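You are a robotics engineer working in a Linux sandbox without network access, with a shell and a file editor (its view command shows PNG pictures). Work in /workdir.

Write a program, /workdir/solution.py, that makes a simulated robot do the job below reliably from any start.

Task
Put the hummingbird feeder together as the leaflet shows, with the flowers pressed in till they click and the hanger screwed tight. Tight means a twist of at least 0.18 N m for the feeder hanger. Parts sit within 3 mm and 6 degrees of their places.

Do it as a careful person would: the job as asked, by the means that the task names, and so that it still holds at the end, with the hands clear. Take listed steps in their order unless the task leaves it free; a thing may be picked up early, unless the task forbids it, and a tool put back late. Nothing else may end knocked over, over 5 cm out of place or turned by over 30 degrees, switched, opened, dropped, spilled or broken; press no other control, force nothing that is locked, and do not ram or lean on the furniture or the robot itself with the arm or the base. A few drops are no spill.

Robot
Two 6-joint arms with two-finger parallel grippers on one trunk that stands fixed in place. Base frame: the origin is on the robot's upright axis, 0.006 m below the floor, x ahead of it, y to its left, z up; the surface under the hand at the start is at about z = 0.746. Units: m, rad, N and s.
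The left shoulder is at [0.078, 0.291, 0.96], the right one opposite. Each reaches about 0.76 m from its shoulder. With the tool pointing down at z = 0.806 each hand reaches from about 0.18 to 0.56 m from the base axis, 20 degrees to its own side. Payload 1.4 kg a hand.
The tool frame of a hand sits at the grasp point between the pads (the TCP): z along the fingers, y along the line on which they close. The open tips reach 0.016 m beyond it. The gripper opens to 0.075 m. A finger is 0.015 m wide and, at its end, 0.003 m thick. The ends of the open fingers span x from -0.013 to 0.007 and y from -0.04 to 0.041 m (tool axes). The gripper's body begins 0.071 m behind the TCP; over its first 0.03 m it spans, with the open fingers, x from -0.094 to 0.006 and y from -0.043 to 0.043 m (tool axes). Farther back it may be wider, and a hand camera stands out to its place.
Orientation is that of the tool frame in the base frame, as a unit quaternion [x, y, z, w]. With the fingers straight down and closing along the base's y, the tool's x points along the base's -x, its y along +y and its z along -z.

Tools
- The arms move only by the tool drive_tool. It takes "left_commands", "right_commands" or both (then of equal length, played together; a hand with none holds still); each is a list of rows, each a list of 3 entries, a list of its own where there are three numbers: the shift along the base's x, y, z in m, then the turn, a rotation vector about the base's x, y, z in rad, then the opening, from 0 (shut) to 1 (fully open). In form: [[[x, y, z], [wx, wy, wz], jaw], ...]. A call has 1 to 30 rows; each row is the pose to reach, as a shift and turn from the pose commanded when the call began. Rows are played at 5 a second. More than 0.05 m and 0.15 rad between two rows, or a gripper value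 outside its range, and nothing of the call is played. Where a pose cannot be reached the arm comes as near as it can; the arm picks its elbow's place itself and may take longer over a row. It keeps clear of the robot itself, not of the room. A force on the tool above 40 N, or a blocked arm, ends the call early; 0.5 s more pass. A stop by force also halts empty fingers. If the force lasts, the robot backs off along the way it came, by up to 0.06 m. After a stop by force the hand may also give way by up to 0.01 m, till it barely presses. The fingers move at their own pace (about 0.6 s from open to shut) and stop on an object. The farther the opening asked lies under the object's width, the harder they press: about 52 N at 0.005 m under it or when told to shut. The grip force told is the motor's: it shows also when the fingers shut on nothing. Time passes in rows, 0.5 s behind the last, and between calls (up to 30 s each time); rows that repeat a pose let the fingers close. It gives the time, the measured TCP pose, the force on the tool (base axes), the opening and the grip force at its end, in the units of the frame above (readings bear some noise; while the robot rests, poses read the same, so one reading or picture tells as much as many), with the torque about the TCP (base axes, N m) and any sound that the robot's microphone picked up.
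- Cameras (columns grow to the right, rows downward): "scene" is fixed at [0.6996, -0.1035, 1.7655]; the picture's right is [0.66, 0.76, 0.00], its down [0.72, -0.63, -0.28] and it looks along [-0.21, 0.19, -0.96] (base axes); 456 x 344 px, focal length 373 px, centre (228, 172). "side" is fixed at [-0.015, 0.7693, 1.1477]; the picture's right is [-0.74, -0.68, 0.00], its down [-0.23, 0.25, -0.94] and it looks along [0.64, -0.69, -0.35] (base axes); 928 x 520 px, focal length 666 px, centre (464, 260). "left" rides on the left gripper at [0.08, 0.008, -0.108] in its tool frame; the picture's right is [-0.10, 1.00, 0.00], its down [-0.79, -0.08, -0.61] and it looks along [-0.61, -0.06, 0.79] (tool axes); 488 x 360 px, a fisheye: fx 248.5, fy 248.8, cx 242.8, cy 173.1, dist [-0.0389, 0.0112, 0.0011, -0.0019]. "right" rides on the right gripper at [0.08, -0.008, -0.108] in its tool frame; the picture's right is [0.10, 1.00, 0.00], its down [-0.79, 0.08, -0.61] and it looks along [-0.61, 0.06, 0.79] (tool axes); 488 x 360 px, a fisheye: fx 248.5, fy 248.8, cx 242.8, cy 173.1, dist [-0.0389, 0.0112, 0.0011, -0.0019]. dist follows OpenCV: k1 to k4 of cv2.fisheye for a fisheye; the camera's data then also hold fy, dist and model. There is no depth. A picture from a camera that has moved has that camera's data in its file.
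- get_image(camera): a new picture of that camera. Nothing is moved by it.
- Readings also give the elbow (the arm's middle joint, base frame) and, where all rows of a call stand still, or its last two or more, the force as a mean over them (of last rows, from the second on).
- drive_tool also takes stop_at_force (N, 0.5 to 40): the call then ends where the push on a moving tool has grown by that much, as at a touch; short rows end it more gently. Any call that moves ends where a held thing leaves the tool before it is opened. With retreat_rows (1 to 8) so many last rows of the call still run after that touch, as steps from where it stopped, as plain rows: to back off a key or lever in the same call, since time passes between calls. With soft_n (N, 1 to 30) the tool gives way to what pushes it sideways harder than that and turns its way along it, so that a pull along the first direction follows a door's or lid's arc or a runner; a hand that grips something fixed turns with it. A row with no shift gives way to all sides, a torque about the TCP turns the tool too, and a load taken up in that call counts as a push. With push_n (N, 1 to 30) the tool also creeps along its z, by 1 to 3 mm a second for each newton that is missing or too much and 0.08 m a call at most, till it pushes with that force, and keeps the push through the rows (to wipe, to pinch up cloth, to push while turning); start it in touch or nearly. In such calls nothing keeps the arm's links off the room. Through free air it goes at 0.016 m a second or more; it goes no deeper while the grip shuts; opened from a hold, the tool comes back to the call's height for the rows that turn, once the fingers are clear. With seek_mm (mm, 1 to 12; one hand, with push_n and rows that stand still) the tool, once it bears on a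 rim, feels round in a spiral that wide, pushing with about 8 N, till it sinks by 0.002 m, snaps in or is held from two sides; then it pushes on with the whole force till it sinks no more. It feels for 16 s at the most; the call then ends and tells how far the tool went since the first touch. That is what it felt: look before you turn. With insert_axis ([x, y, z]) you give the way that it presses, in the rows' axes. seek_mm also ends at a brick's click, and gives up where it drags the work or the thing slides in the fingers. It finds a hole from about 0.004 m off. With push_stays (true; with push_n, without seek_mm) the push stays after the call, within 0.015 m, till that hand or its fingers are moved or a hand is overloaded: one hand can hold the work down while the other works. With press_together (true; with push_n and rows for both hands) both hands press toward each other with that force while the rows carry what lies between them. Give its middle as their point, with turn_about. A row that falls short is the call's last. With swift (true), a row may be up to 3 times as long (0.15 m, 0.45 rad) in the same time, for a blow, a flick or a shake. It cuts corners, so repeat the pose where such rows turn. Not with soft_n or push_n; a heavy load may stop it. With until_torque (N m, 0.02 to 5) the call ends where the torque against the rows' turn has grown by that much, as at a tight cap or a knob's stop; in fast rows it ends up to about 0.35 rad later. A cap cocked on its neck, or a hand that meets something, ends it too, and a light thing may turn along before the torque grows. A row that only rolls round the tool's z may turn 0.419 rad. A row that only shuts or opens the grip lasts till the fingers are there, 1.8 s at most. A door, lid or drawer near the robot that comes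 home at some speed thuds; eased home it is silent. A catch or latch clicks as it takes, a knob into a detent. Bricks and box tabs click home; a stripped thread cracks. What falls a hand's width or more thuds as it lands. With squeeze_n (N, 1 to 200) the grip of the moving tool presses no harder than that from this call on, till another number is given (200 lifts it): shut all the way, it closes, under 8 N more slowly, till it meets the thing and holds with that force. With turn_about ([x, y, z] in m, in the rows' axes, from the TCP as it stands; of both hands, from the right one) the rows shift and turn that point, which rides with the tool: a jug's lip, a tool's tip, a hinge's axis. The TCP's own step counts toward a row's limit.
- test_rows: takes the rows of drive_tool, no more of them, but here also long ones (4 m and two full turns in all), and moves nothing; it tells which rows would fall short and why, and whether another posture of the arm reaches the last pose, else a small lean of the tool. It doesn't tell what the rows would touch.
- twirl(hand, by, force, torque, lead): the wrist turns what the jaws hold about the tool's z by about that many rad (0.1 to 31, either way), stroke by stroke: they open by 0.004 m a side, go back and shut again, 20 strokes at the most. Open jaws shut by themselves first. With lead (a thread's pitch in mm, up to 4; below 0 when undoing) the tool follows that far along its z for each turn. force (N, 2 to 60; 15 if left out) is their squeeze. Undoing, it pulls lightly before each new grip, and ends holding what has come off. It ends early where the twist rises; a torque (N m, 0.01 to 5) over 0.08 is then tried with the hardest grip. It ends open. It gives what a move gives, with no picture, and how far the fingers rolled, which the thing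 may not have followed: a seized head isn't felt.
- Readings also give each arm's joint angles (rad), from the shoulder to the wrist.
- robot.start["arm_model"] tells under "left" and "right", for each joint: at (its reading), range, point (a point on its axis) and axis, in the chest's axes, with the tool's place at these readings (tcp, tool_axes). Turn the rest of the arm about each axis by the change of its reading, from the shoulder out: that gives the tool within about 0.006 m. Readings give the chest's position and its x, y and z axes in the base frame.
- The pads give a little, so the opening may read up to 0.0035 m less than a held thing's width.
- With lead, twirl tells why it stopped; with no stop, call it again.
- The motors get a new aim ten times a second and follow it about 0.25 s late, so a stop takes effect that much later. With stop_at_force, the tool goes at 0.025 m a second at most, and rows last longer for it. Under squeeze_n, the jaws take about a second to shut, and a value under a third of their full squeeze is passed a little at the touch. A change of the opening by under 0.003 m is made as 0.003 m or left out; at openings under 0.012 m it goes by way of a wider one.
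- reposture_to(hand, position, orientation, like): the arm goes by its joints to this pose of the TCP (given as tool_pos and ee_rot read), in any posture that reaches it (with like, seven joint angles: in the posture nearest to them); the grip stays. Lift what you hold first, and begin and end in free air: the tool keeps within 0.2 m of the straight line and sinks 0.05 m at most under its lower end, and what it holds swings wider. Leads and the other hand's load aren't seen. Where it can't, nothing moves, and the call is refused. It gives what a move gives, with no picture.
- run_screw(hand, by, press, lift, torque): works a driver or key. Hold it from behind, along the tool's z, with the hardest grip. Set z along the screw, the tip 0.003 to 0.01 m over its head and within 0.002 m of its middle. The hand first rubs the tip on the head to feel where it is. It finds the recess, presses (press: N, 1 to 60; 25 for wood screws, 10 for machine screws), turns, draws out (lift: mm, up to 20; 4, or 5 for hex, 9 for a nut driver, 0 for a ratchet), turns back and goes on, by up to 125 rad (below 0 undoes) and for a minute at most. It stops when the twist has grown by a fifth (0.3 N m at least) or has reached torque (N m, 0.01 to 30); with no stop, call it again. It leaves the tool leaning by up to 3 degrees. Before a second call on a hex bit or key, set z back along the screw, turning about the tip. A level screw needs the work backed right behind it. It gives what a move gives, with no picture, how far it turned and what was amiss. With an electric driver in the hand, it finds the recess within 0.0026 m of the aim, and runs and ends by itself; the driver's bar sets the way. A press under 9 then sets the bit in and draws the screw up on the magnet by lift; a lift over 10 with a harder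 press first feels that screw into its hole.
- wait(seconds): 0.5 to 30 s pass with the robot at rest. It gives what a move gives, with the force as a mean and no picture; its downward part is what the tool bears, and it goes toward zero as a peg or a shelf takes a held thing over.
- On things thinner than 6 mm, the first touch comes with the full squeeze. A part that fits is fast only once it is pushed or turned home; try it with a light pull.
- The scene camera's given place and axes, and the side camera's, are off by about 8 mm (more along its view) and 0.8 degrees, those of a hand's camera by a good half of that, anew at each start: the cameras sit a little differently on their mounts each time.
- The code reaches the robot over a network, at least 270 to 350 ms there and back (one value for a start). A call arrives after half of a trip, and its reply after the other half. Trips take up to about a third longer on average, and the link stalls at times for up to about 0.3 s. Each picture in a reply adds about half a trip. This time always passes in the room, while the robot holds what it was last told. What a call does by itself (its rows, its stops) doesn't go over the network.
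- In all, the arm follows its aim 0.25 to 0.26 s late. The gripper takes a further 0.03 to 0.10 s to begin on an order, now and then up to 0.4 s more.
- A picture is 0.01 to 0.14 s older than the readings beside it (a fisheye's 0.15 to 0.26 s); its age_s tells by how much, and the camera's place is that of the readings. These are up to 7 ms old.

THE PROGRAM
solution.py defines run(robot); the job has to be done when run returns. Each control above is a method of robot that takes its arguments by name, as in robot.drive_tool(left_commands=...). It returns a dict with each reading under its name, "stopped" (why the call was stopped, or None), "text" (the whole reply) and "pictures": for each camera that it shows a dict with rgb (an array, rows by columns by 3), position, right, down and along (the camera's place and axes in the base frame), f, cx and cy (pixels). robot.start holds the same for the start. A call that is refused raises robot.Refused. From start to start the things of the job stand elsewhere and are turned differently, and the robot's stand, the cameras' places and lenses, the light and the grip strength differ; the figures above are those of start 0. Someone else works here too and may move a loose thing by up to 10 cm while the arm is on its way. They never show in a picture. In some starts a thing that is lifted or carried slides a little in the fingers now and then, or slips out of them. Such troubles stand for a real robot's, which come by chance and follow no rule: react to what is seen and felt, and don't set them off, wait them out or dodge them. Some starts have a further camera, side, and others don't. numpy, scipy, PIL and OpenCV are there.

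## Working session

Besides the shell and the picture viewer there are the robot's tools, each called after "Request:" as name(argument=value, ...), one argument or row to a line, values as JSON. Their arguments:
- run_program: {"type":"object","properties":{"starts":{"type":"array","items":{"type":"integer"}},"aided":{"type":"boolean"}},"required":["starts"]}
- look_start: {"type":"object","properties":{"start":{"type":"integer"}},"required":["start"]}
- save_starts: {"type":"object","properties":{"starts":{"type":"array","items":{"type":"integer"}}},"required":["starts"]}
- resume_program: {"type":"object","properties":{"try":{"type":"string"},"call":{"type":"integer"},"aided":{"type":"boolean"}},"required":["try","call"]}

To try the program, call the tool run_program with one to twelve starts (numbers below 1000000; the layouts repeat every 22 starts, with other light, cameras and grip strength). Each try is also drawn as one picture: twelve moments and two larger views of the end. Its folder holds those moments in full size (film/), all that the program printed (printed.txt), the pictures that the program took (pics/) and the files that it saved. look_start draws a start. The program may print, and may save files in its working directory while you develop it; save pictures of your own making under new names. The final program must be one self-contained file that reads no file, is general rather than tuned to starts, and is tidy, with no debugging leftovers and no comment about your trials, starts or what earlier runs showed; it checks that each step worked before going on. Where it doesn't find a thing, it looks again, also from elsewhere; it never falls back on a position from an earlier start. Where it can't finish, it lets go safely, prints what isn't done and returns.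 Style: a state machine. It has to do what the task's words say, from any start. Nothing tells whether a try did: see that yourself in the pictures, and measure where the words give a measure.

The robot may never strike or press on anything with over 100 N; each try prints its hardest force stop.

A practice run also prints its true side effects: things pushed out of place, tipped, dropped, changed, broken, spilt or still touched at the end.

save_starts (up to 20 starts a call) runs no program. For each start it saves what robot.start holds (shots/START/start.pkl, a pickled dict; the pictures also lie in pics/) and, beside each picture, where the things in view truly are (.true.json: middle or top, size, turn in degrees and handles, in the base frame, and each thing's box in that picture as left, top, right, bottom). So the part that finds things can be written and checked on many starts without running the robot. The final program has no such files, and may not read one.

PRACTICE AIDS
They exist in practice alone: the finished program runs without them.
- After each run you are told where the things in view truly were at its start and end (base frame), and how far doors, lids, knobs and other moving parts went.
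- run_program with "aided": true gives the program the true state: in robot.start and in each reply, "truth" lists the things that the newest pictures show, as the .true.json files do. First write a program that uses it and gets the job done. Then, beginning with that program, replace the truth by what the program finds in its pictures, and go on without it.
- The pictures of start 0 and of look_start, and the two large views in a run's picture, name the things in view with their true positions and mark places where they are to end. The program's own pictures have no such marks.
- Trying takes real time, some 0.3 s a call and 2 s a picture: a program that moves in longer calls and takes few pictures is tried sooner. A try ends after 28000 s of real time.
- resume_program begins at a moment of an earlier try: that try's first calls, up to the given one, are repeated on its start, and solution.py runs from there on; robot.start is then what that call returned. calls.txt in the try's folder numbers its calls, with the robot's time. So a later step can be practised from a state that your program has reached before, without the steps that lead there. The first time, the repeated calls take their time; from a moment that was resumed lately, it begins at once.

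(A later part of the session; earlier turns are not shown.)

```bash
cd /workdir && cat src/d_fit.py src/e_world.py
```

```text
# ---------------------------------------------------------------------------
# Fitting a shape's outline to a picture
# ---------------------------------------------------------------------------
class Trace:
    """The visible outline of a shape at a pose, in a picture."""

    def __init__(self, picture, shape, at, hidden):
        eye = picture.pose[:3, 3]
        points, out, colours = shape.outline(apply(inv(at), eye), picture.focal[0])
        points, out = apply(at, points), out @ at[:3, :3].T
        px = picture.pixels(points)
        keep = picture.shows(px)
        keep[keep] = ~hidden(points[keep])
        self.share = keep.mean() if len(keep) else 0.0
        self.points, out, self.colours, self.px = points[keep], out[keep], colours[keep], px[keep]
        shift = np.stack([picture.pixels(self.points + 1e-5 * e) - self.px for e in np.eye(3)], -1) * 1e5
        tangent = np.einsum("nij,nj->ni", shift, np.cross(self.points - eye, out))
        self.normals = unit(tangent[:, ::-1] * [1, -1])
        lever = self.points - apply(at, shape.middle)
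        self.motion = np.concatenate([shift, np.cross(lever[:, None], shift)], -1)   # pixels per step

    def __len__(self):
        return len(self.px)


class Fit:
    """The step (shift, and turn about its middle) that lays a shape on its edges in a picture.

    spread is the step's covariance beforehand.  information and pull are what the edges
    say about the step; support is the share of the visible outline that found its edge.
    """

    def __init__(self, picture, shape, at, spread, hidden):
        self.picture, self.shape, self.start, self.spread = picture, shape, at, spread
        self.step, self.pose = np.zeros(6), at
        self.support, self.surprise = 0.0, 0.0
        self.trace = Trace(picture, shape, at, hidden)
        self.share = self.trace.share
        if len(self.trace) < 10:
            return
        self.search()
        reach = np.sqrt(np.einsum("nij,jk,nik->n", self.trace.motion, spread, self.trace.motion).max())
        for reach in (6, 4, 3, 2, 2) if reach > 5 else (3, 2, 2):
            self.trace = Trace(picture, shape, self.pose, hidden)
            if len(self.trace) < 10:
                self.support = 0.0
                return
            self.refine(reach)

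    @property
    def good(self):
        return self.support > 0.6 and self.surprise < 25 and self.share > 0.3

    def take(self, step):
        self.step = step
        self.pose = moved(turned(self.start, step[3:], apply(self.start, self.shape.middle)), step[:3])

    def search(self):
        """Try all likely shifts across the picture."""
        trace, some = self.trace, slice(None, None, 1 + len(self.trace) // 90)
        mean = trace.motion.mean(0)
        across = mean @ self.spread @ mean.T
        span = np.minimum(3.5 * np.sqrt(np.diag(across)), 60) // 1.5
        shifts = 1.5 * np.stack(np.meshgrid(*(np.arange(-s, s + 1) for s in span)), -1).reshape(-1, 2)
        scaled = shifts @ np.linalg.inv(across)
        cost = (scaled * shifts).sum(1)
        steps = scaled[cost < 13] @ mean @ self.spread
        px = trace.px[some] + np.einsum("nij,kj->kni", trace.motion[some], steps)
        total = -0.015 * px.shape[1] * cost[cost < 13]
        for colour in np.unique(trace.colours[some]):
            mine = trace.colours[some] == colour
            image, out = self.picture.score[colour], 1.5 * trace.normals[some][mine]
            total += np.tanh((sample(image, px[:, mine] - out) - sample(image, px[:, mine] + out)) / 30).sum(1)
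        self.take(steps[total.argmax()])

    def refine(self, reach):
        trace = self.trace
        offset, strength = self.picture.edges(trace.px, trace.normals, trace.colours, reach)
        found = strength > np.maximum(2.5, 0.12 * np.percentile(strength, 75))
        rows = np.einsum("ni,nij->nj", trace.normals, trace.motion)
        offset = offset + rows @ self.step
        step, swell = self.step, 0.0                 # swell: blur moves all edges in or out alike
        for _ in range(3):
            miss = offset - rows @ step - swell
            weight = found / (1 + (miss / (0.3 * reach))**2) * min(1, 60 / len(trace)) / 0.5**2
            total, mixed = weight.sum() + 1 / 0.25**2, weight @ rows
            self.information = rows.T @ (rows * weight[:, None]) - np.outer(mixed, mixed) / total
            self.pull = rows.T @ (weight * offset) - mixed * (weight @ offset) / total
            force = np.linalg.solve(np.eye(6) + self.information @ self.spread, self.pull)
            step = self.spread @ force
            swell = weight @ (offset - rows @ step) / total
        self.take(step)
        self.miss, self.swell = offset - rows @ step - swell, swell
        self.surprise = step @ force
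        self.support = (found * np.exp(-0.5 * (self.miss / 0.7)**2)).mean()


# ---------------------------------------------------------------------------
# What is known about the arms, the cameras and the parts (one Kalman filter)
# ---------------------------------------------------------------------------
def lever(offset):
    """Carries a step (shift, turn) from one point to another that lies at the offset."""
    out = np.eye(6)
    out[:3, 3:] = -skew(offset)
    return out


def spread_of(shift, turn, axes=np.eye(3)):
    """Covariance of a step from deviations in mm and degrees along the given axes."""
    both = np.kron(np.eye(2), axes) * np.r_[np.multiply(shift, MM), np.multiply(turn, DEG)]
    return both @ both.T


class Arm:
    """One arm's readings, and the model of how its true pose differs from them."""

    # Joint offsets, base shift and lean, sag, play in the joints, camera mount.
    MEAN = np.r_[0, 8, 8, 0, 0, 0,   0, 0, -2, 0, -21,   0.5, 0, 8,   [0] * 12] * 1e-3
    PLAY = np.array([0.9, 0.5, 0.6, 1.2, 1.5, 2.5]) * 1e-3
    DEVIATION = np.r_[12, 15, 15, 50, 50, 50,   10, 4, 4, 4, 12,   0.5, 1, 5,   PLAY * 1e3,
                      5, 4, 5, 6, 6, 6] * 1e-3
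    OFFSET, BASE, SAG, LOOSE, MOUNT = (slice(a, b) for a, b in ((0, 6), (6, 11), (11, 14), (14, 20), (20, 26)))

    def __init__(self, name, start, index):
        self.name, self.index = name, index
        self.kinematics = Kinematics(start, name)
        self.errors = self.MEAN.copy()
        self.joints, self.backlash = np.array(start[name + "_joint angles"])[Kinematics.USED], 0.0
        self.read(start)
        self.given_mount = inv(self.reading) @ Picture(name, start["pictures"][name]).given

    def read(self, reply):
        """Takes in new readings and returns how far each joint has turned."""
        name = self.name
        self.reading = pose(reply[name + "_tool_pos"], Rotation.from_quat(reply[name + "_ee_rot"]).as_matrix())
        self.width = reply[name + "_grip_width"]
        self.force = np.array(reply.get(name + "_mean force", reply[name + "_wrist_force"]))
        self.moment = np.array(reply[name + "_moment"])
        turn = np.array(reply[name + "_joint angles"])[Kinematics.USED] - self.joints
        self.joints = self.joints + turn
        self.backlash = np.clip(self.backlash - turn[0], -0.002, 0.002)
        return turn

    @property
    def mount(self):
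        return moved(self.given_mount, self.errors[self.MOUNT])

    @property
    def stand(self):
        """The error in the place of the arm's base."""
        base = self.errors[self.BASE]
        return moved(turned(np.eye(4), np.r_[base[3:], 0], self.kinematics.base), base[:3])

    def model(self, reading, joints):
        """The true tool pose for these readings, and its change with each error term."""
        tool, points, axes = self.kinematics.chain(joints)
        weights = [(1, 15, points[1:3].mean(0)), (2, 10, points[2:4].mean(0)), (3, 4.5, points[4]),
                   (4, 4, apply(tool, [-0.044, 0, -0.16])), (5, 7, apply(tool, [-0.04, 0, -0.09]))]
        load = sum(-w * np.cross(axes, at - points)[:, 2] * (np.arange(6) <= j) for j, w, at in weights)
        sag = load[:, None] * np.array([[0, 1, 0, 0, 0, 0], [0, 0, 1, 0, 0, 0], [0, 0, 0, 1, 1, 1]]).T
        hang = np.tanh(load / 0.05) * [0, 0, 0, 0.0022, 0.0017, 0.003] + self.backlash * np.eye(6)[0]
        e = self.errors
        true_joints = joints + e[self.OFFSET] + sag @ e[self.SAG] + e[self.LOOSE] + hang
        true = self.stand @ self.kinematics.chain(true_joints)[0] @ inv(tool) @ reading
        by_joint = self.kinematics.jacobian(true_joints)
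        by_base = lever(true[:3, 3] - self.kinematics.base)[:, :5]
        return true, np.hstack([by_joint, by_base, by_joint @ sag, by_joint, np.zeros((6, 6))])

    @property
    def tool(self):
        return self.model(self.reading, self.joints)[0]

    def reading_for(self, tool):
        """The reading at which the tool truly has this pose."""
        reading = tool @ inv(self.tool) @ self.reading
        for _ in range(3):
            reading = tool @ inv(self.model(reading, self.kinematics.solve(reading)[0])[0]) @ reading
        return reading

    def posture(self, tools):
        """Joint readings for true tool poses, and the least room to any limit."""
        return self.kinematics.solve(inv(self.stand) @ tools, self.errors[self.OFFSET])

    def links(self, joints):
        """Ends and radius (mm) of the upper arm, the forearm, the wrist link and its motor."""
        tool, p, axes = self.kinematics.chain(joints + self.errors[self.OFFSET])
        p, wrist = apply(self.stand, p), apply(self.stand @ tool, self.kinematics.wrist)
        motor = wrist + 1.9 * (p[4] - wrist)
        return [(p[1], p[2], 48), (p[2], p[3], 45), (p[3], wrist, 42), (wrist, motor, 34)]


class Part:
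    """A part; its pose is relative to its holder: the table (None), an arm or another part."""

    def __init__(self, shape, at, index):
        self.shape, self.local, self.index = shape, at, index
        self.holder = None
        self.spin_known = False
        self.sightings = 0

    def rides_on(self, holder):
        return self.holder is holder or (isinstance(self.holder, Part) and self.holder.rides_on(holder))


class World:
    """Estimates the arms' and cameras' errors, the table's height and the parts' poses."""

    def __init__(self, start):
        self.covariance = np.zeros((0, 0))
        self.arms = {hand: Arm(hand, start, self.grow(Arm.DEVIATION)) for hand in HANDS}
        self.stands = {name: (np.zeros(6), self.grow([0.012] * 3 + [0.012] * 3))
                       for name in start["pictures"] if name not in HANDS}
        self.table, self.table_index = 0.74, self.grow([0.012])
        self.parts, self.obstacles = [], []
        self.footprints = []         # places where something has been seen to stand on the table

    def grow(self, deviations):
        count = len(self.covariance)
        self.covariance = np.pad(self.covariance, (0, len(deviations)))
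        self.covariance[count:, count:] = np.diag(np.square(deviations))
        return np.arange(count, len(self.covariance))

    def blank(self, rows=6):
        return np.zeros((rows, len(self.covariance)))

    def read(self, reply):
        for arm in self.arms.values():
            keep, index = np.exp(-np.abs(arm.read(reply)) / 0.05 - 0.1), arm.index[Arm.LOOSE]
            arm.errors[Arm.LOOSE] *= keep
            self.covariance[index] *= keep[:, None]
            self.covariance[:, index] *= keep
            self.covariance[index, index] += (1 - keep**2) * Arm.PLAY**2

    def frame(self, thing):
        """The pose of an arm's tool or of a part, and its change with the filter's state."""
        change = self.blank()
        if thing is None:
            return np.eye(4), change
        if isinstance(thing, Arm):
            at, change[:, thing.index] = thing.model(thing.reading, thing.joints)
            return at, change
        return self.carried(thing.holder, thing.local, thing.index)

    def carried(self, holder, local, index):
        base, change = self.frame(holder)
        change = lever(base[:3, :3] @ local[:3, 3]) @ change
        change[:, index] += np.kron(np.eye(2), base[:3, :3])
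        return base @ local, change

    def pose(self, thing):
        return self.frame(thing)[0]

    def middle(self, part):
        return apply(self.pose(part), part.shape.middle)

    def aim(self, picture):
        """Gives the picture its camera's true pose; returns that pose's change with the state."""
        if picture.name in self.arms:
            arm = self.arms[picture.name]
            picture.pose, change = self.carried(arm, arm.mount, arm.index[Arm.MOUNT])
        else:
            error, index = self.stands[picture.name]
            picture.pose, change = moved(picture.given, error), self.blank()
            change[:, index] = np.eye(6)
        return change

    def learn(self, rows, information, pull):
        """Kalman update from evidence, in information form, about rows @ state."""
        cross = self.covariance @ rows.T
        gain = cross @ np.linalg.inv(np.eye(len(rows)) + information @ rows @ cross)
        step = gain @ pull
        self.covariance -= gain @ information @ cross.T
        self.covariance = (self.covariance + self.covariance.T) / 2
        self.table += step[self.table_index[0]]
        for arm in self.arms.values():
            arm.errors += step[arm.index]
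        for error, index in self.stands.values():
            error += step[index]
        for part in self.parts:
            part.local = moved(part.local, step[part.index])

    def assume(self, rows, misses, deviations):
        weights = 1 / np.square(deviations)
        self.learn(np.atleast_2d(rows), np.diag(weights), weights * misses)

    def reset(self, part, holder, local, spread):
        """Forgets all about a part's pose and starts again from this one."""
        part.holder, part.local = holder, local
        self.covariance[part.index] = 0
        self.covariance[:, part.index] = 0
        self.covariance[np.ix_(part.index, part.index)] = spread

    def loosen(self, part, spread):
        """Allows for an unknown step (base axes, about its middle) of the part on its holder."""
        into = (np.kron(np.eye(2), self.pose(part.holder)[:3, :3].T)
                @ lever(self.pose(part)[:3, 3] - self.middle(part)))
        self.covariance[np.ix_(part.index, part.index)] += into @ spread @ into.T

    def add(self, shape, at, doubt=15):
        part = Part(shape, at, self.grow([0] * 6))
        self.parts.append(part)
        self.put_on_table(part, at, doubt)
        self.footprints += list(apply(at, shape.hulls[0].corners)[:, :2])
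        return part

    def table_places(self):
        """A grid of places that are known to be on the table."""
        sides = ConvexHull(self.footprints).equations
        places = np.mgrid[-0.5:0.8:0.01, -1:1:0.01].reshape(2, -1).T
        return places[(places @ sides[:, :2].T + sides[:, 2]).max(1) < 0]

    def put_on_table(self, part, at, doubt):
        self.reset(part, None, at, spread_of([doubt] * 3, [10] * 3))
        part.spin_known = part.shape is HANGER and tilt_of(at) > 1
        self.settle(part)

    def settle(self, part):
        """Uses that the part lies on the table, in the nearest of its resting tilts."""
        for _ in range(2):
            at, change = self.frame(part)
            tilt = min(part.shape.rests, key=lambda rest: abs(rest - tilt_of(at)))
            up = EZ * np.cos(tilt) + unit(at[2, :3] * [part.shape is not HANGER, 1, 0]) * np.sin(tilt)
            rows, misses = change[3:5], turn_onto(at[:3, :3] @ up, EZ)[:2]
            if np.sin(tilt) > 0.1 and part.shape is not HANGER:      # free to roll
                hinge = unit(np.cross(EZ, at[:3, 2]))[None, :2]
                rows, misses = hinge @ rows, hinge @ misses
            self.assume(rows, misses, np.full(len(rows), 0.015 if np.sin(tilt) > 0.1 else 0.001))
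            at, change = self.frame(part)
            change[2, self.table_index] -= 1
            self.assume(change[2], self.table - (part.shape.points @ up).min() - at[2, 3], [0.3 * MM])

    def attach(self, part, holder):
        """From now on the part moves with this holder."""
        at, change = self.frame(part)
        base, base_change = self.frame(holder)
        transfer = np.eye(len(self.covariance))
        transfer[part.index] = (np.kron(np.eye(2), base[:3, :3].T)
                                @ (change - lever(at[:3, 3] - base[:3, 3]) @ base_change))
        self.covariance = transfer @ self.covariance @ transfer.T
        part.holder, part.local = holder, inv(base) @ at

    def screen(self, picture, subject=None):
        """A test of which points the robot and the other parts hide from the camera."""
        eye, solids = picture.pose[:3, 3], []
        for part in self.parts:
            if part is not subject:
                solids.append((inv(self.pose(part)), part.shape.screens, 0.5 * MM))
        for arm in self.arms.values():
            own, into = arm.name == picture.name, inv(arm.tool)
            if arm is not subject:
                held = isinstance(subject, Part) and subject.holder is arm
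                gripper = gripper_at(arm.width + (6 * MM if held else 0))
                solids.append((into, gripper.hulls[:-2] if own else gripper.hulls, (1 if own else 2) * MM))
            if not own:
                solids.append((np.eye(4), [Hull(bar(*link)) for link in arm.links(arm.joints)], 0))

        def hidden(points):
            out = np.zeros(len(points), bool)
            for into, hulls, margin in solids:
                a, b = apply(into, eye), apply(into, points)
                for hull in hulls:
                    out |= hull.hides(a, b, margin)
            return out
        return hidden

    def relative(self, picture, thing, middle):
        """A thing's pose, and how its place before the camera changes with the state."""
        camera = self.aim(picture)
        at, change = self.frame(thing)
        middle = apply(at, middle)
        return at, lever(middle - at[:3, 3]) @ change - lever(middle - picture.pose[:3, 3]) @ camera

    def match(self, picture, part, extra=0.0):
        """Fits a part to the picture, without learning from it yet."""
        shape = part.shape
        at, rows = self.relative(picture, part, shape.middle)
        spread, hidden = rows @ self.covariance @ rows.T + extra, self.screen(picture, part)
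        count = 1 if part.spin_known or not shape.fold else {DISH: 12, COVER: 8}.get(shape, 4)
        spins = [pose(axes=rot(EZ * 2 * np.pi * i / count / max(shape.fold, 1))) for i in range(count)]
        fits = sorted((Fit(picture, shape, at @ spin, spread, hidden) for spin in spins), key=lambda f: -f.support)
        fits[0].lead = fits[0].support - fits[-1].support
        return fits[0]

    def accept(self, part, fit):
        part.local = inv(self.pose(part.holder)) @ fit.start
        _, rows = self.relative(fit.picture, part, part.shape.middle)
        self.learn(rows, fit.information, fit.pull)
        part.sightings += 1
        if not part.spin_known:
            part.spin_known = len(fit.trace) > 35 and fit.share > 0.5 and fit.picture.name in HANDS
            self.loosen(part, spread_of([0] * 3, [0, 0, 3 if part.spin_known else 8], self.pose(part)[:3, :3]))

    def see_fingers(self, picture):
        """Finds the camera's place on the gripper from the outline of the fingers."""
        arm = self.arms[picture.name]
        at, rows = self.relative(picture, arm, Gripper.middle)
        fit = Fit(picture, gripper_at(arm.width), at, rows @ self.covariance @ rows.T, self.screen(picture, arm))
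        if fit.support > 0.6 and fit.surprise < 30:
            self.learn(rows, fit.information, fit.pull)
        return fit

    def see(self, picture):
        """Learns from every part that the picture shows where it is expected; returns the fits."""
        if picture.name in self.arms:
            arm = self.arms[picture.name]
            arm.reading = picture.given @ inv(arm.given_mount)
        self.aim(picture)

        def size(part):
            return part.shape.radius / norm(self.middle(part) - picture.pose[:3, 3]) * picture.focal[0]

        fits = {}
        for part in sorted((p for p in self.parts if size(p) > 7), key=size, reverse=True):
            fit = fits[part] = self.match(picture, part)
            if fit.good:
                self.accept(part, fit)
        self.aim(picture)
        return fits
```

```bash
cd /workdir && cat src/f_relief.py src/g_plan.py src/h_rig.py
```

```text
# ---------------------------------------------------------------------------
# Free room over the table
# ---------------------------------------------------------------------------
PLATFORM = box((-75, 172), (-442, 442), (795, 863))


class Relief:
    """Height map of all that is in the way; every outline has a sloping margin."""

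    CELL, CORNER, CELLS, SLOPE = 2 * MM, np.array([-0.8, -1.2]), (900, 1200), 6

    def __init__(self, world, without=None, margin=1.5 * MM):
        self.table, self.margin = world.table, margin
        self.heights = np.full(self.CELLS, world.table, np.float32)
        low, high = self.cell(PLATFORM[0, :2]), self.cell(PLATFORM[-1, :2])
        self.heights[low[0]:high[0] + 1, low[1]:high[1] + 1] = PLATFORM[-1, 2]
        for arm in world.arms.values():
            self.add(arm.kinematics.base, arm.kinematics.base, 0.055, 1.0)
        for obstacle in world.obstacles:
            self.add(*obstacle)
        for part in world.parts:
            if part is not without and not any(part.rides_on(arm) for arm in world.arms.values()):
                self.add_part(part.shape, world.pose(part))

    def cell(self, xy):
        return np.clip(np.rint((xy - self.CORNER) / self.CELL).astype(int), 0, np.array(self.CELLS) - 1)

    def add(self, a, b, radius, top):
        """Adds what lies within the radius of the line from a to b, up to that height."""
        a, b, radius = a[:2], b[:2], radius + self.margin
        wide = radius + max(top - self.table, 0) / self.SLOPE
        low, high = self.cell(np.minimum(a, b) - wide), self.cell(np.maximum(a, b) + wide) + 1
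        xy = np.moveaxis(np.mgrid[low[0]:high[0], low[1]:high[1]], 0, -1) * self.CELL + self.CORNER
        patch = self.heights[low[0]:high[0], low[1]:high[1]]
        patch[:] = np.maximum(patch, top - self.SLOPE * np.maximum(distance_to_line(xy, a, b) - radius, 0))

    def add_part(self, shape, at):
        for radius, foot, top in shape.drums:
            a, b = apply(at, [EZ * foot, EZ * top])
            self.add(a, b, radius, max(a[2], b[2]) + radius * np.sin(tilt_of(at)))

    def room(self, places):
        """How far each place is from the nearest thing."""
        cells = self.cell(places)
        free = (self.heights < self.table + 1 * MM).astype(np.uint8)
        return cv2.distanceTransform(free, cv2.DIST_L2, 5)[cells[:, 0], cells[:, 1]] * self.CELL

    def clearance(self, poses, points):
        """The least height of the points over the relief, for each of (N, 4, 4) poses."""
        points = points @ poses[:, :3, :3].transpose(0, 2, 1) + poses[:, None, :3, 3]
        cells = self.cell(points[..., :2])
        return (points[..., 2] - self.heights[cells[..., 0], cells[..., 1]]).min(1)


# ---------------------------------------------------------------------------
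# Planning grasps and regrasps
#
# The fingers always close on a level line across a part's axis.  Pitch and tilt are
# angles about that line, so a grasp keeps their difference, its lean.
# ---------------------------------------------------------------------------
Grip = namedtuple("Grip", "height width depth")      # along the axis, across it, beyond the TCP
Hold = namedtuple("Hold", "cost arm yaw pitch tilt point gap")

GRIPS = {shape: Grip(*np.multiply(grip, MM)) for shape, grip in {
    DISH: (56, 10, 6), COVER: (24, 31, 7), FLOWER: (21.5, 24, 8), GUARD: (11, 48, 9), HANGER: (11, 28, 8)}.items()}
CALYX_GRIP = Grip(12.5 * MM, 19 * MM, 10 * MM)
# Tilts (degrees) at which a part may be let go over the table, and the tilts it then settles at.
RELEASES = {DISH: {0: 0}, COVER: {0: 0}, FLOWER: {0: 0, 75: 75, 90: 75, 100: 75},
            GUARD: {0: 0, 10: 0, 90: 90, 100: 90}, HANGER: {0: 0, 15: 0, 20: 0, 25: 0, 100: 100}}
YAWS = np.arange(-180, 180, 15) * DEG
PITCHES = np.arange(-40, 61, 5) * DEG
REGRASP_COST = 4.0


def grip_for(shape, lean):
    """A flower that is taken from its stem's side is held under its petals."""
    return CALYX_GRIP if shape is FLOWER and abs(wrap(lean)) > 100 * DEG else GRIPS[shape]


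def tool_at(point, yaw, pitch, grip):
    axes = tool_axes(yaw, pitch)
    return pose(point - axes[:, 2] * grip.depth, axes)


def tilt_along(at, yaw):
    """A part's tilt, positive where its foot points along the yaw."""
    return np.arctan2(-at[:3, 2] @ rot(EZ * yaw)[:, 0], at[2, 2])


def grasp_key(arm, lean):
    return arm, round(lean / (5 * DEG)) % 72


class Planner:
    """Finds the cheapest chain of grasps that brings one part to where it is wanted."""

    def __init__(self, world, part):
        self.world, self.part, self.shape = world, part, part.shape
        self.tight, self.roomy = Relief(world, part, 1.5 * MM), Relief(world, part, 7 * MM)
        self.next = {}           # grasp -> (cost to the end, hold in which it is let go, whether that is the goal)

    def holds(self, at, yaws, pitches=PITCHES):
        """The ways in which the arms can hold the part at this pose."""
        options = [(yaw, pitch, tilt_along(at, yaw)) for yaw in yaws for pitch in pitches]
        return self.rate([Hold(0, None, yaw, pitch, tilt, apply(at, EZ * grip_for(self.shape, pitch - tilt).height), 0)
                          for yaw, pitch, tilt in options])

    def rate(self, holds):
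        """Keeps the holds that are within reach and clear, each with its arm, finger gap and cost."""
        tools = np.array([tool_at(h.point, h.yaw, h.pitch, grip_for(self.shape, h.pitch - h.tilt)) for h in holds])
        rooms = {arm: arm.posture(tools)[1] for arm in self.world.arms.values()}
        some = np.flatnonzero(np.maximum(*rooms.values()) > 0.01)
        width = GRIPS[self.shape].width
        crowding, gaps = np.full(len(holds), np.inf), np.zeros(len(holds))
        for cost, relief, gap in ((0, self.roomy, 22 * MM), (1, self.tight, 18 * MM), (2.5, self.tight, 9 * MM)):
            clear = relief.clearance(tools[some], gripper_at(width + gap).points) > 1 * MM
            crowding[some[clear]], gaps[some[clear]], some = cost, gap, some[~clear]
        rated = []
        for arm, room in rooms.items():
            for i in np.flatnonzero((room > 0.01) & (crowding < np.inf)):
                hold, bearing = holds[i], arm.kinematics.bearing(holds[i].point)
                if bearing * np.sign(arm.kinematics.base[1]) > -65 * DEG:
                    cost = (crowding[i] + 0.1 / (room[i] + 0.04) + 0.25 * wrap(hold.yaw - bearing)**2
                            + ((hold.pitch - 8 * DEG) / (45 * DEG))**4)
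                    rated.append(hold._replace(cost=cost, arm=arm, gap=gaps[i]))
        return rated

    def spots(self):
        """Some free places on the table, each the roomiest of its neighbourhood."""
        places = self.world.table_places()
        reach = np.min([arm.kinematics.distance(places) for arm in self.world.arms.values()], 0)
        worth = np.minimum(self.tight.room(places), 0.09) - 0.2 * np.abs(reach - 0.35)
        spots = []
        while len(spots) < 8 and worth.max() > 0.015:
            spots.append(places[worth.argmax()])
            worth[norm(places - spots[-1], axis=1) < 0.08] = 0
        return spots

    def offer(self, hold, cost, final):
        key = grasp_key(hold.arm, hold.pitch - hold.tilt)
        if cost < self.next.get(key, (np.inf,))[0]:
            self.next[key] = cost, hold, final

    def cost_from(self, hold):
        return hold.cost + self.next.get(grasp_key(hold.arm, hold.pitch - hold.tilt), (np.inf,))[0]

    def add_goals(self, holds):
        for hold in holds:
            self.offer(hold, hold.cost, True)

    def add_regrasps(self):
        """Adds the ways that put the part down on the table and take it up again."""
        releases = {sign * a: sign * b for a, b in RELEASES[self.shape].items() for sign in (1, -1)}
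        stops = []
        for number, spot in enumerate(self.spots()):
            for tilt, rest in releases.items():
                at = self.shape.resting(spot, self.world.table, abs(tilt) * DEG)
                heights = [apply(at, EZ * grip_for(self.shape, pitch - tilt * DEG).height)[2] for pitch in PITCHES]
                for hold in self.rate([Hold(0, None, yaw, pitch, tilt * DEG, np.r_[spot, height], 0)
                                       for yaw in YAWS for pitch, height in zip(PITCHES, heights)]):
                    heading = round(hold.yaw / DEG + 180 * (rest < 0)) % 360 if rest else None
                    stops.append((hold, (number, heading), abs(tilt - rest)))
        for _ in range(3):
            onward = {}
            for hold, place, fall in stops:
                if not fall:
                    onward[place] = min(onward.get(place, np.inf), self.cost_from(hold))
            for hold, place, fall in stops:
                self.offer(hold, hold.cost + REGRASP_COST + (fall / 15)**2 + onward.get(place, np.inf), False)

    def best_pick(self):
        """The best way to take the part up from where it lies, or None."""
        at = self.world.pose(self.part)
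        heading = np.arctan2(at[1, 2], at[0, 2])
        holds = self.holds(at, YAWS if abs(at[2, 2]) > 0.98 else [heading, heading + np.pi])
        if min(map(self.cost_from, holds), default=0) > REGRASP_COST + 1:
            self.add_regrasps()
        return min((hold for hold in holds if self.cost_from(hold) < np.inf), key=self.cost_from, default=None)

    def best_release(self):
        """For the part in the hand: the hold in which to let it go, and whether that is the goal."""
        key = grasp_key(self.part.holder, np.arctan2(-self.part.local[0, 2], -self.part.local[2, 2]))
        if key not in self.next:
            self.add_regrasps()
        return self.next.get(key, (0, None, False))[1:]


# ---------------------------------------------------------------------------
# Moving and looking
# ---------------------------------------------------------------------------
FULL_OPENING = 75 * MM


class Setback(Exception):
    """A step did not work."""


class Servo:
    """Turns wanted joint readings into rows, allowing for the joints' friction and softness."""

    SLACK = np.array([2.0, 6.5, 2.5, 4.5, 4.0, 4.0]) * 1e-3      # rad by which a joint trails
    GIVE = 1 / np.array([80, 80, 80, 10, 10, 10])                # rad for each N m

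    def __init__(self, arm):
        self.arm, self.kinematics = arm, arm.kinematics
        self.opening, self.trim = FULL_OPENING, np.zeros(6)
        self.restart()

    def restart(self):
        """Takes the measured pose as the commanded one."""
        self.command, self.aim = self.arm.reading, self.kinematics.solve(self.arm.reading)[0]
        self.lag, self.push = np.zeros(6), 0.0

    def rows(self, path, pushes):
        origin, rows = self.command, []
        for joints, push in zip(path, pushes):
            self.lag = np.clip(self.lag + 2 * (joints - self.aim), -self.SLACK, self.SLACK)
            self.aim, self.push = joints, push
            strain = -push * self.GIVE * self.kinematics.jacobian(joints)[2]
            self.command = self.kinematics.chain(joints + self.lag + self.trim + strain)[0]
            step = step_to(origin, self.command)
            rows.append([step[:3].tolist(), step[3:].tolist(), float(np.clip(self.opening / FULL_OPENING, 0, 1))])
        return rows

    def correct(self):
        """Learns from where a move through free air has ended."""
        miss = self.aim - self.kinematics.solve(self.arm.reading)[0]
        self.trim = np.clip(self.trim + 0.25 * np.clip(miss, -0.012, 0.012), -0.02, 0.02)


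class Rig:
    """Drives the arms and takes pictures, and keeps the world up to date."""

    def __init__(self, robot):
        self.robot, self.world = robot, World(robot.start)
        self.servos = {arm: Servo(arm) for arm in self.world.arms.values()}
        self.sounds = []

    def call(self, control, **arguments):
        try:
            reply = getattr(self.robot, control)(**arguments)
        except self.robot.Refused as refusal:
            raise Setback(f"{control} was refused: {refusal}") from refusal
        if control != "get_image":
            self.world.read(reply)
        if reply.get("heard"):
            self.sounds.append(str(reply["heard"]))
        return reply

    def picture(self, camera):
        picture = Picture(camera, self.call("get_image", camera=camera)["pictures"][camera])
        self.world.aim(picture)
        return picture

    def look(self, camera):
        return self.world.see(self.picture(camera))

    def follow(self, arm, path, push=0.0, free=True, **options):
        """Drives through joint readings, a row for each, while the downward push (N) changes evenly."""
        servo = self.servos[arm]
        pushes = np.linspace(servo.push, push, len(path) + 1)[1:]
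        for i in range(0, len(path), 30):
            rows = servo.rows(path[i:i + 30], pushes[i:i + 30])
            reply = self.call("drive_tool", **{arm.name + "_commands": rows}, **options)
            if reply["stopped"]:
                servo.restart()
                return reply["stopped"]
        if free:
            servo.correct()
        return None

    def hold(self, arm, rows=1, push=0.0, **options):
        return self.follow(arm, [self.servos[arm].aim] * rows, push, free=False, **options)

    def grip(self, arm, opening, **options):
        self.servos[arm].opening = opening
        return self.hold(arm, 2, **options)

    def glide(self, arm, tool, pace=0.008, **options):
        """Goes straight to a true pose, by at most the pace in a row."""
        kinematics = arm.kinematics
        origin = kinematics.chain(self.servos[arm].aim)[0]
        step = step_to(origin, arm.reading_for(tool))
        count = int(1.5 * max(norm(step[:3]) / pace, norm(step[3:]) / 0.1)) + 2
        shares = (1 - np.cos(np.linspace(0, np.pi, count + 1)[1:])) / 2
        return self.follow(arm, kinematics.solve(np.array([moved(origin, step * s) for s in shares]))[0], **options)

    def settle(self, arm, tool, tolerance=1.0 * MM, tries=5):
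        """Glides to a pose and corrects the place till it is within the tolerance (twice that in height)."""
        for _ in range(tries):
            self.glide(arm, tool, 0.005)
            if norm(step_to(arm.tool, tool)[:3] * [1, 1, 0.5]) < tolerance:
                break

    def load_points(self, arm):
        """Points on the gripper and on what it carries, in the tool frame."""
        points = [gripper_at(round(width, 3)).points for width in {arm.width, max(arm.width, self.servos[arm].opening)}]
        for part in self.world.parts:
            if part.rides_on(arm):
                points.append(apply(inv(arm.tool) @ self.world.pose(part), part.shape.points))
        return np.vstack(points)

    def raised(self, arm, tool, height):
        """Joint readings for the tool lifted to that height, drawn in or tipped up as needed."""
        ahead = rot(EZ * arm.kinematics.bearing(tool[:3, 3]))
        rise = max(height - tool[2, 3], 0)
        changes = sorted(((inward, tip) for inward in np.arange(-0.06, 0.2, 0.02) for tip in np.arange(0, 1.2, 0.15)),
                         key=lambda c: abs(c[0]) + 0.15 * c[1])
        joints, room = arm.posture(np.array([moved(tool, np.r_[EZ * rise - inward * ahead[:, 0], -tip * ahead[:, 1]])
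                                             for inward, tip in changes]))
        return joints[(room > min(0.03, rise)).argmax()]

    def route(self, arm, tool):
        """Joint readings along the lowest clear way, up, across and down, to a true pose."""
        relief, points = Relief(self.world), self.load_points(arm)
        goal, room = arm.posture(tool)
        if room < 0:
            raise Setback(f"the {arm.name} arm cannot reach there")
        ends = relief.clearance(np.array([arm.tool, tool]), points)
        for height in min(arm.tool[2, 3], tool[2, 3]) + np.arange(0, 0.3, 0.02):
            corners = [arm.joints, self.raised(arm, arm.tool, height), self.raised(arm, tool, height), goal]
            joints = []
            for a, b in zip(corners, corners[1:]):
                steps = np.array([arm.kinematics.jacobian(q) @ (b - a) for q in np.linspace(a, b, 4)])
                count = max(norm(steps[:, :3], axis=1).max() / 0.035, norm(steps[:, 3:], axis=1).max() / 0.125)
                joints += list(np.linspace(a, b, 4 * int(count + 0.9) + 1)[1:])
            tools = np.array([arm.stand @ arm.kinematics.chain(q + arm.errors[Arm.OFFSET])[0] for q in joints or [goal]])
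            away = [norm(tools[:, :2, 3] - end[:2, 3], axis=1) + 0.05 * norm(tools[:, :3, :3] - end[:3, :3], axis=(1, 2))
                    for end in (arm.tool, tool)]
            wanted = np.minimum(0.025, (ends[:, None] - 4 * MM + 0.2 * np.array(away)).min(0))
            if (relief.clearance(tools, points) > wanted).all():
                return joints[3:-1:4] + joints[-2:-1] + [arm.kinematics.solve(arm.reading_for(tool))[0]] * 2
        raise Setback(f"no clear way for the {arm.name} arm")

    def travel(self, arm, tool):
        stopped = self.follow(arm, self.route(arm, tool))
        if stopped:
            raise Setback(stopped)

    def station(self, arm, bearing, distance=0.25, height=0.96, pitch=10 * DEG):
        """A pose in free air that faces along the bearing."""
        place = arm.kinematics.base + distance * rot(EZ * bearing)[:, 0]
        return pose([place[0], place[1], height], tool_axes(bearing, pitch))

    def park(self, arm):
        tool = self.station(arm, np.sign(arm.kinematics.base[1]) * 25 * DEG)
        if norm(step_to(arm.tool, tool)[:3]) > 0.04:
            self.travel(arm, tool)
```

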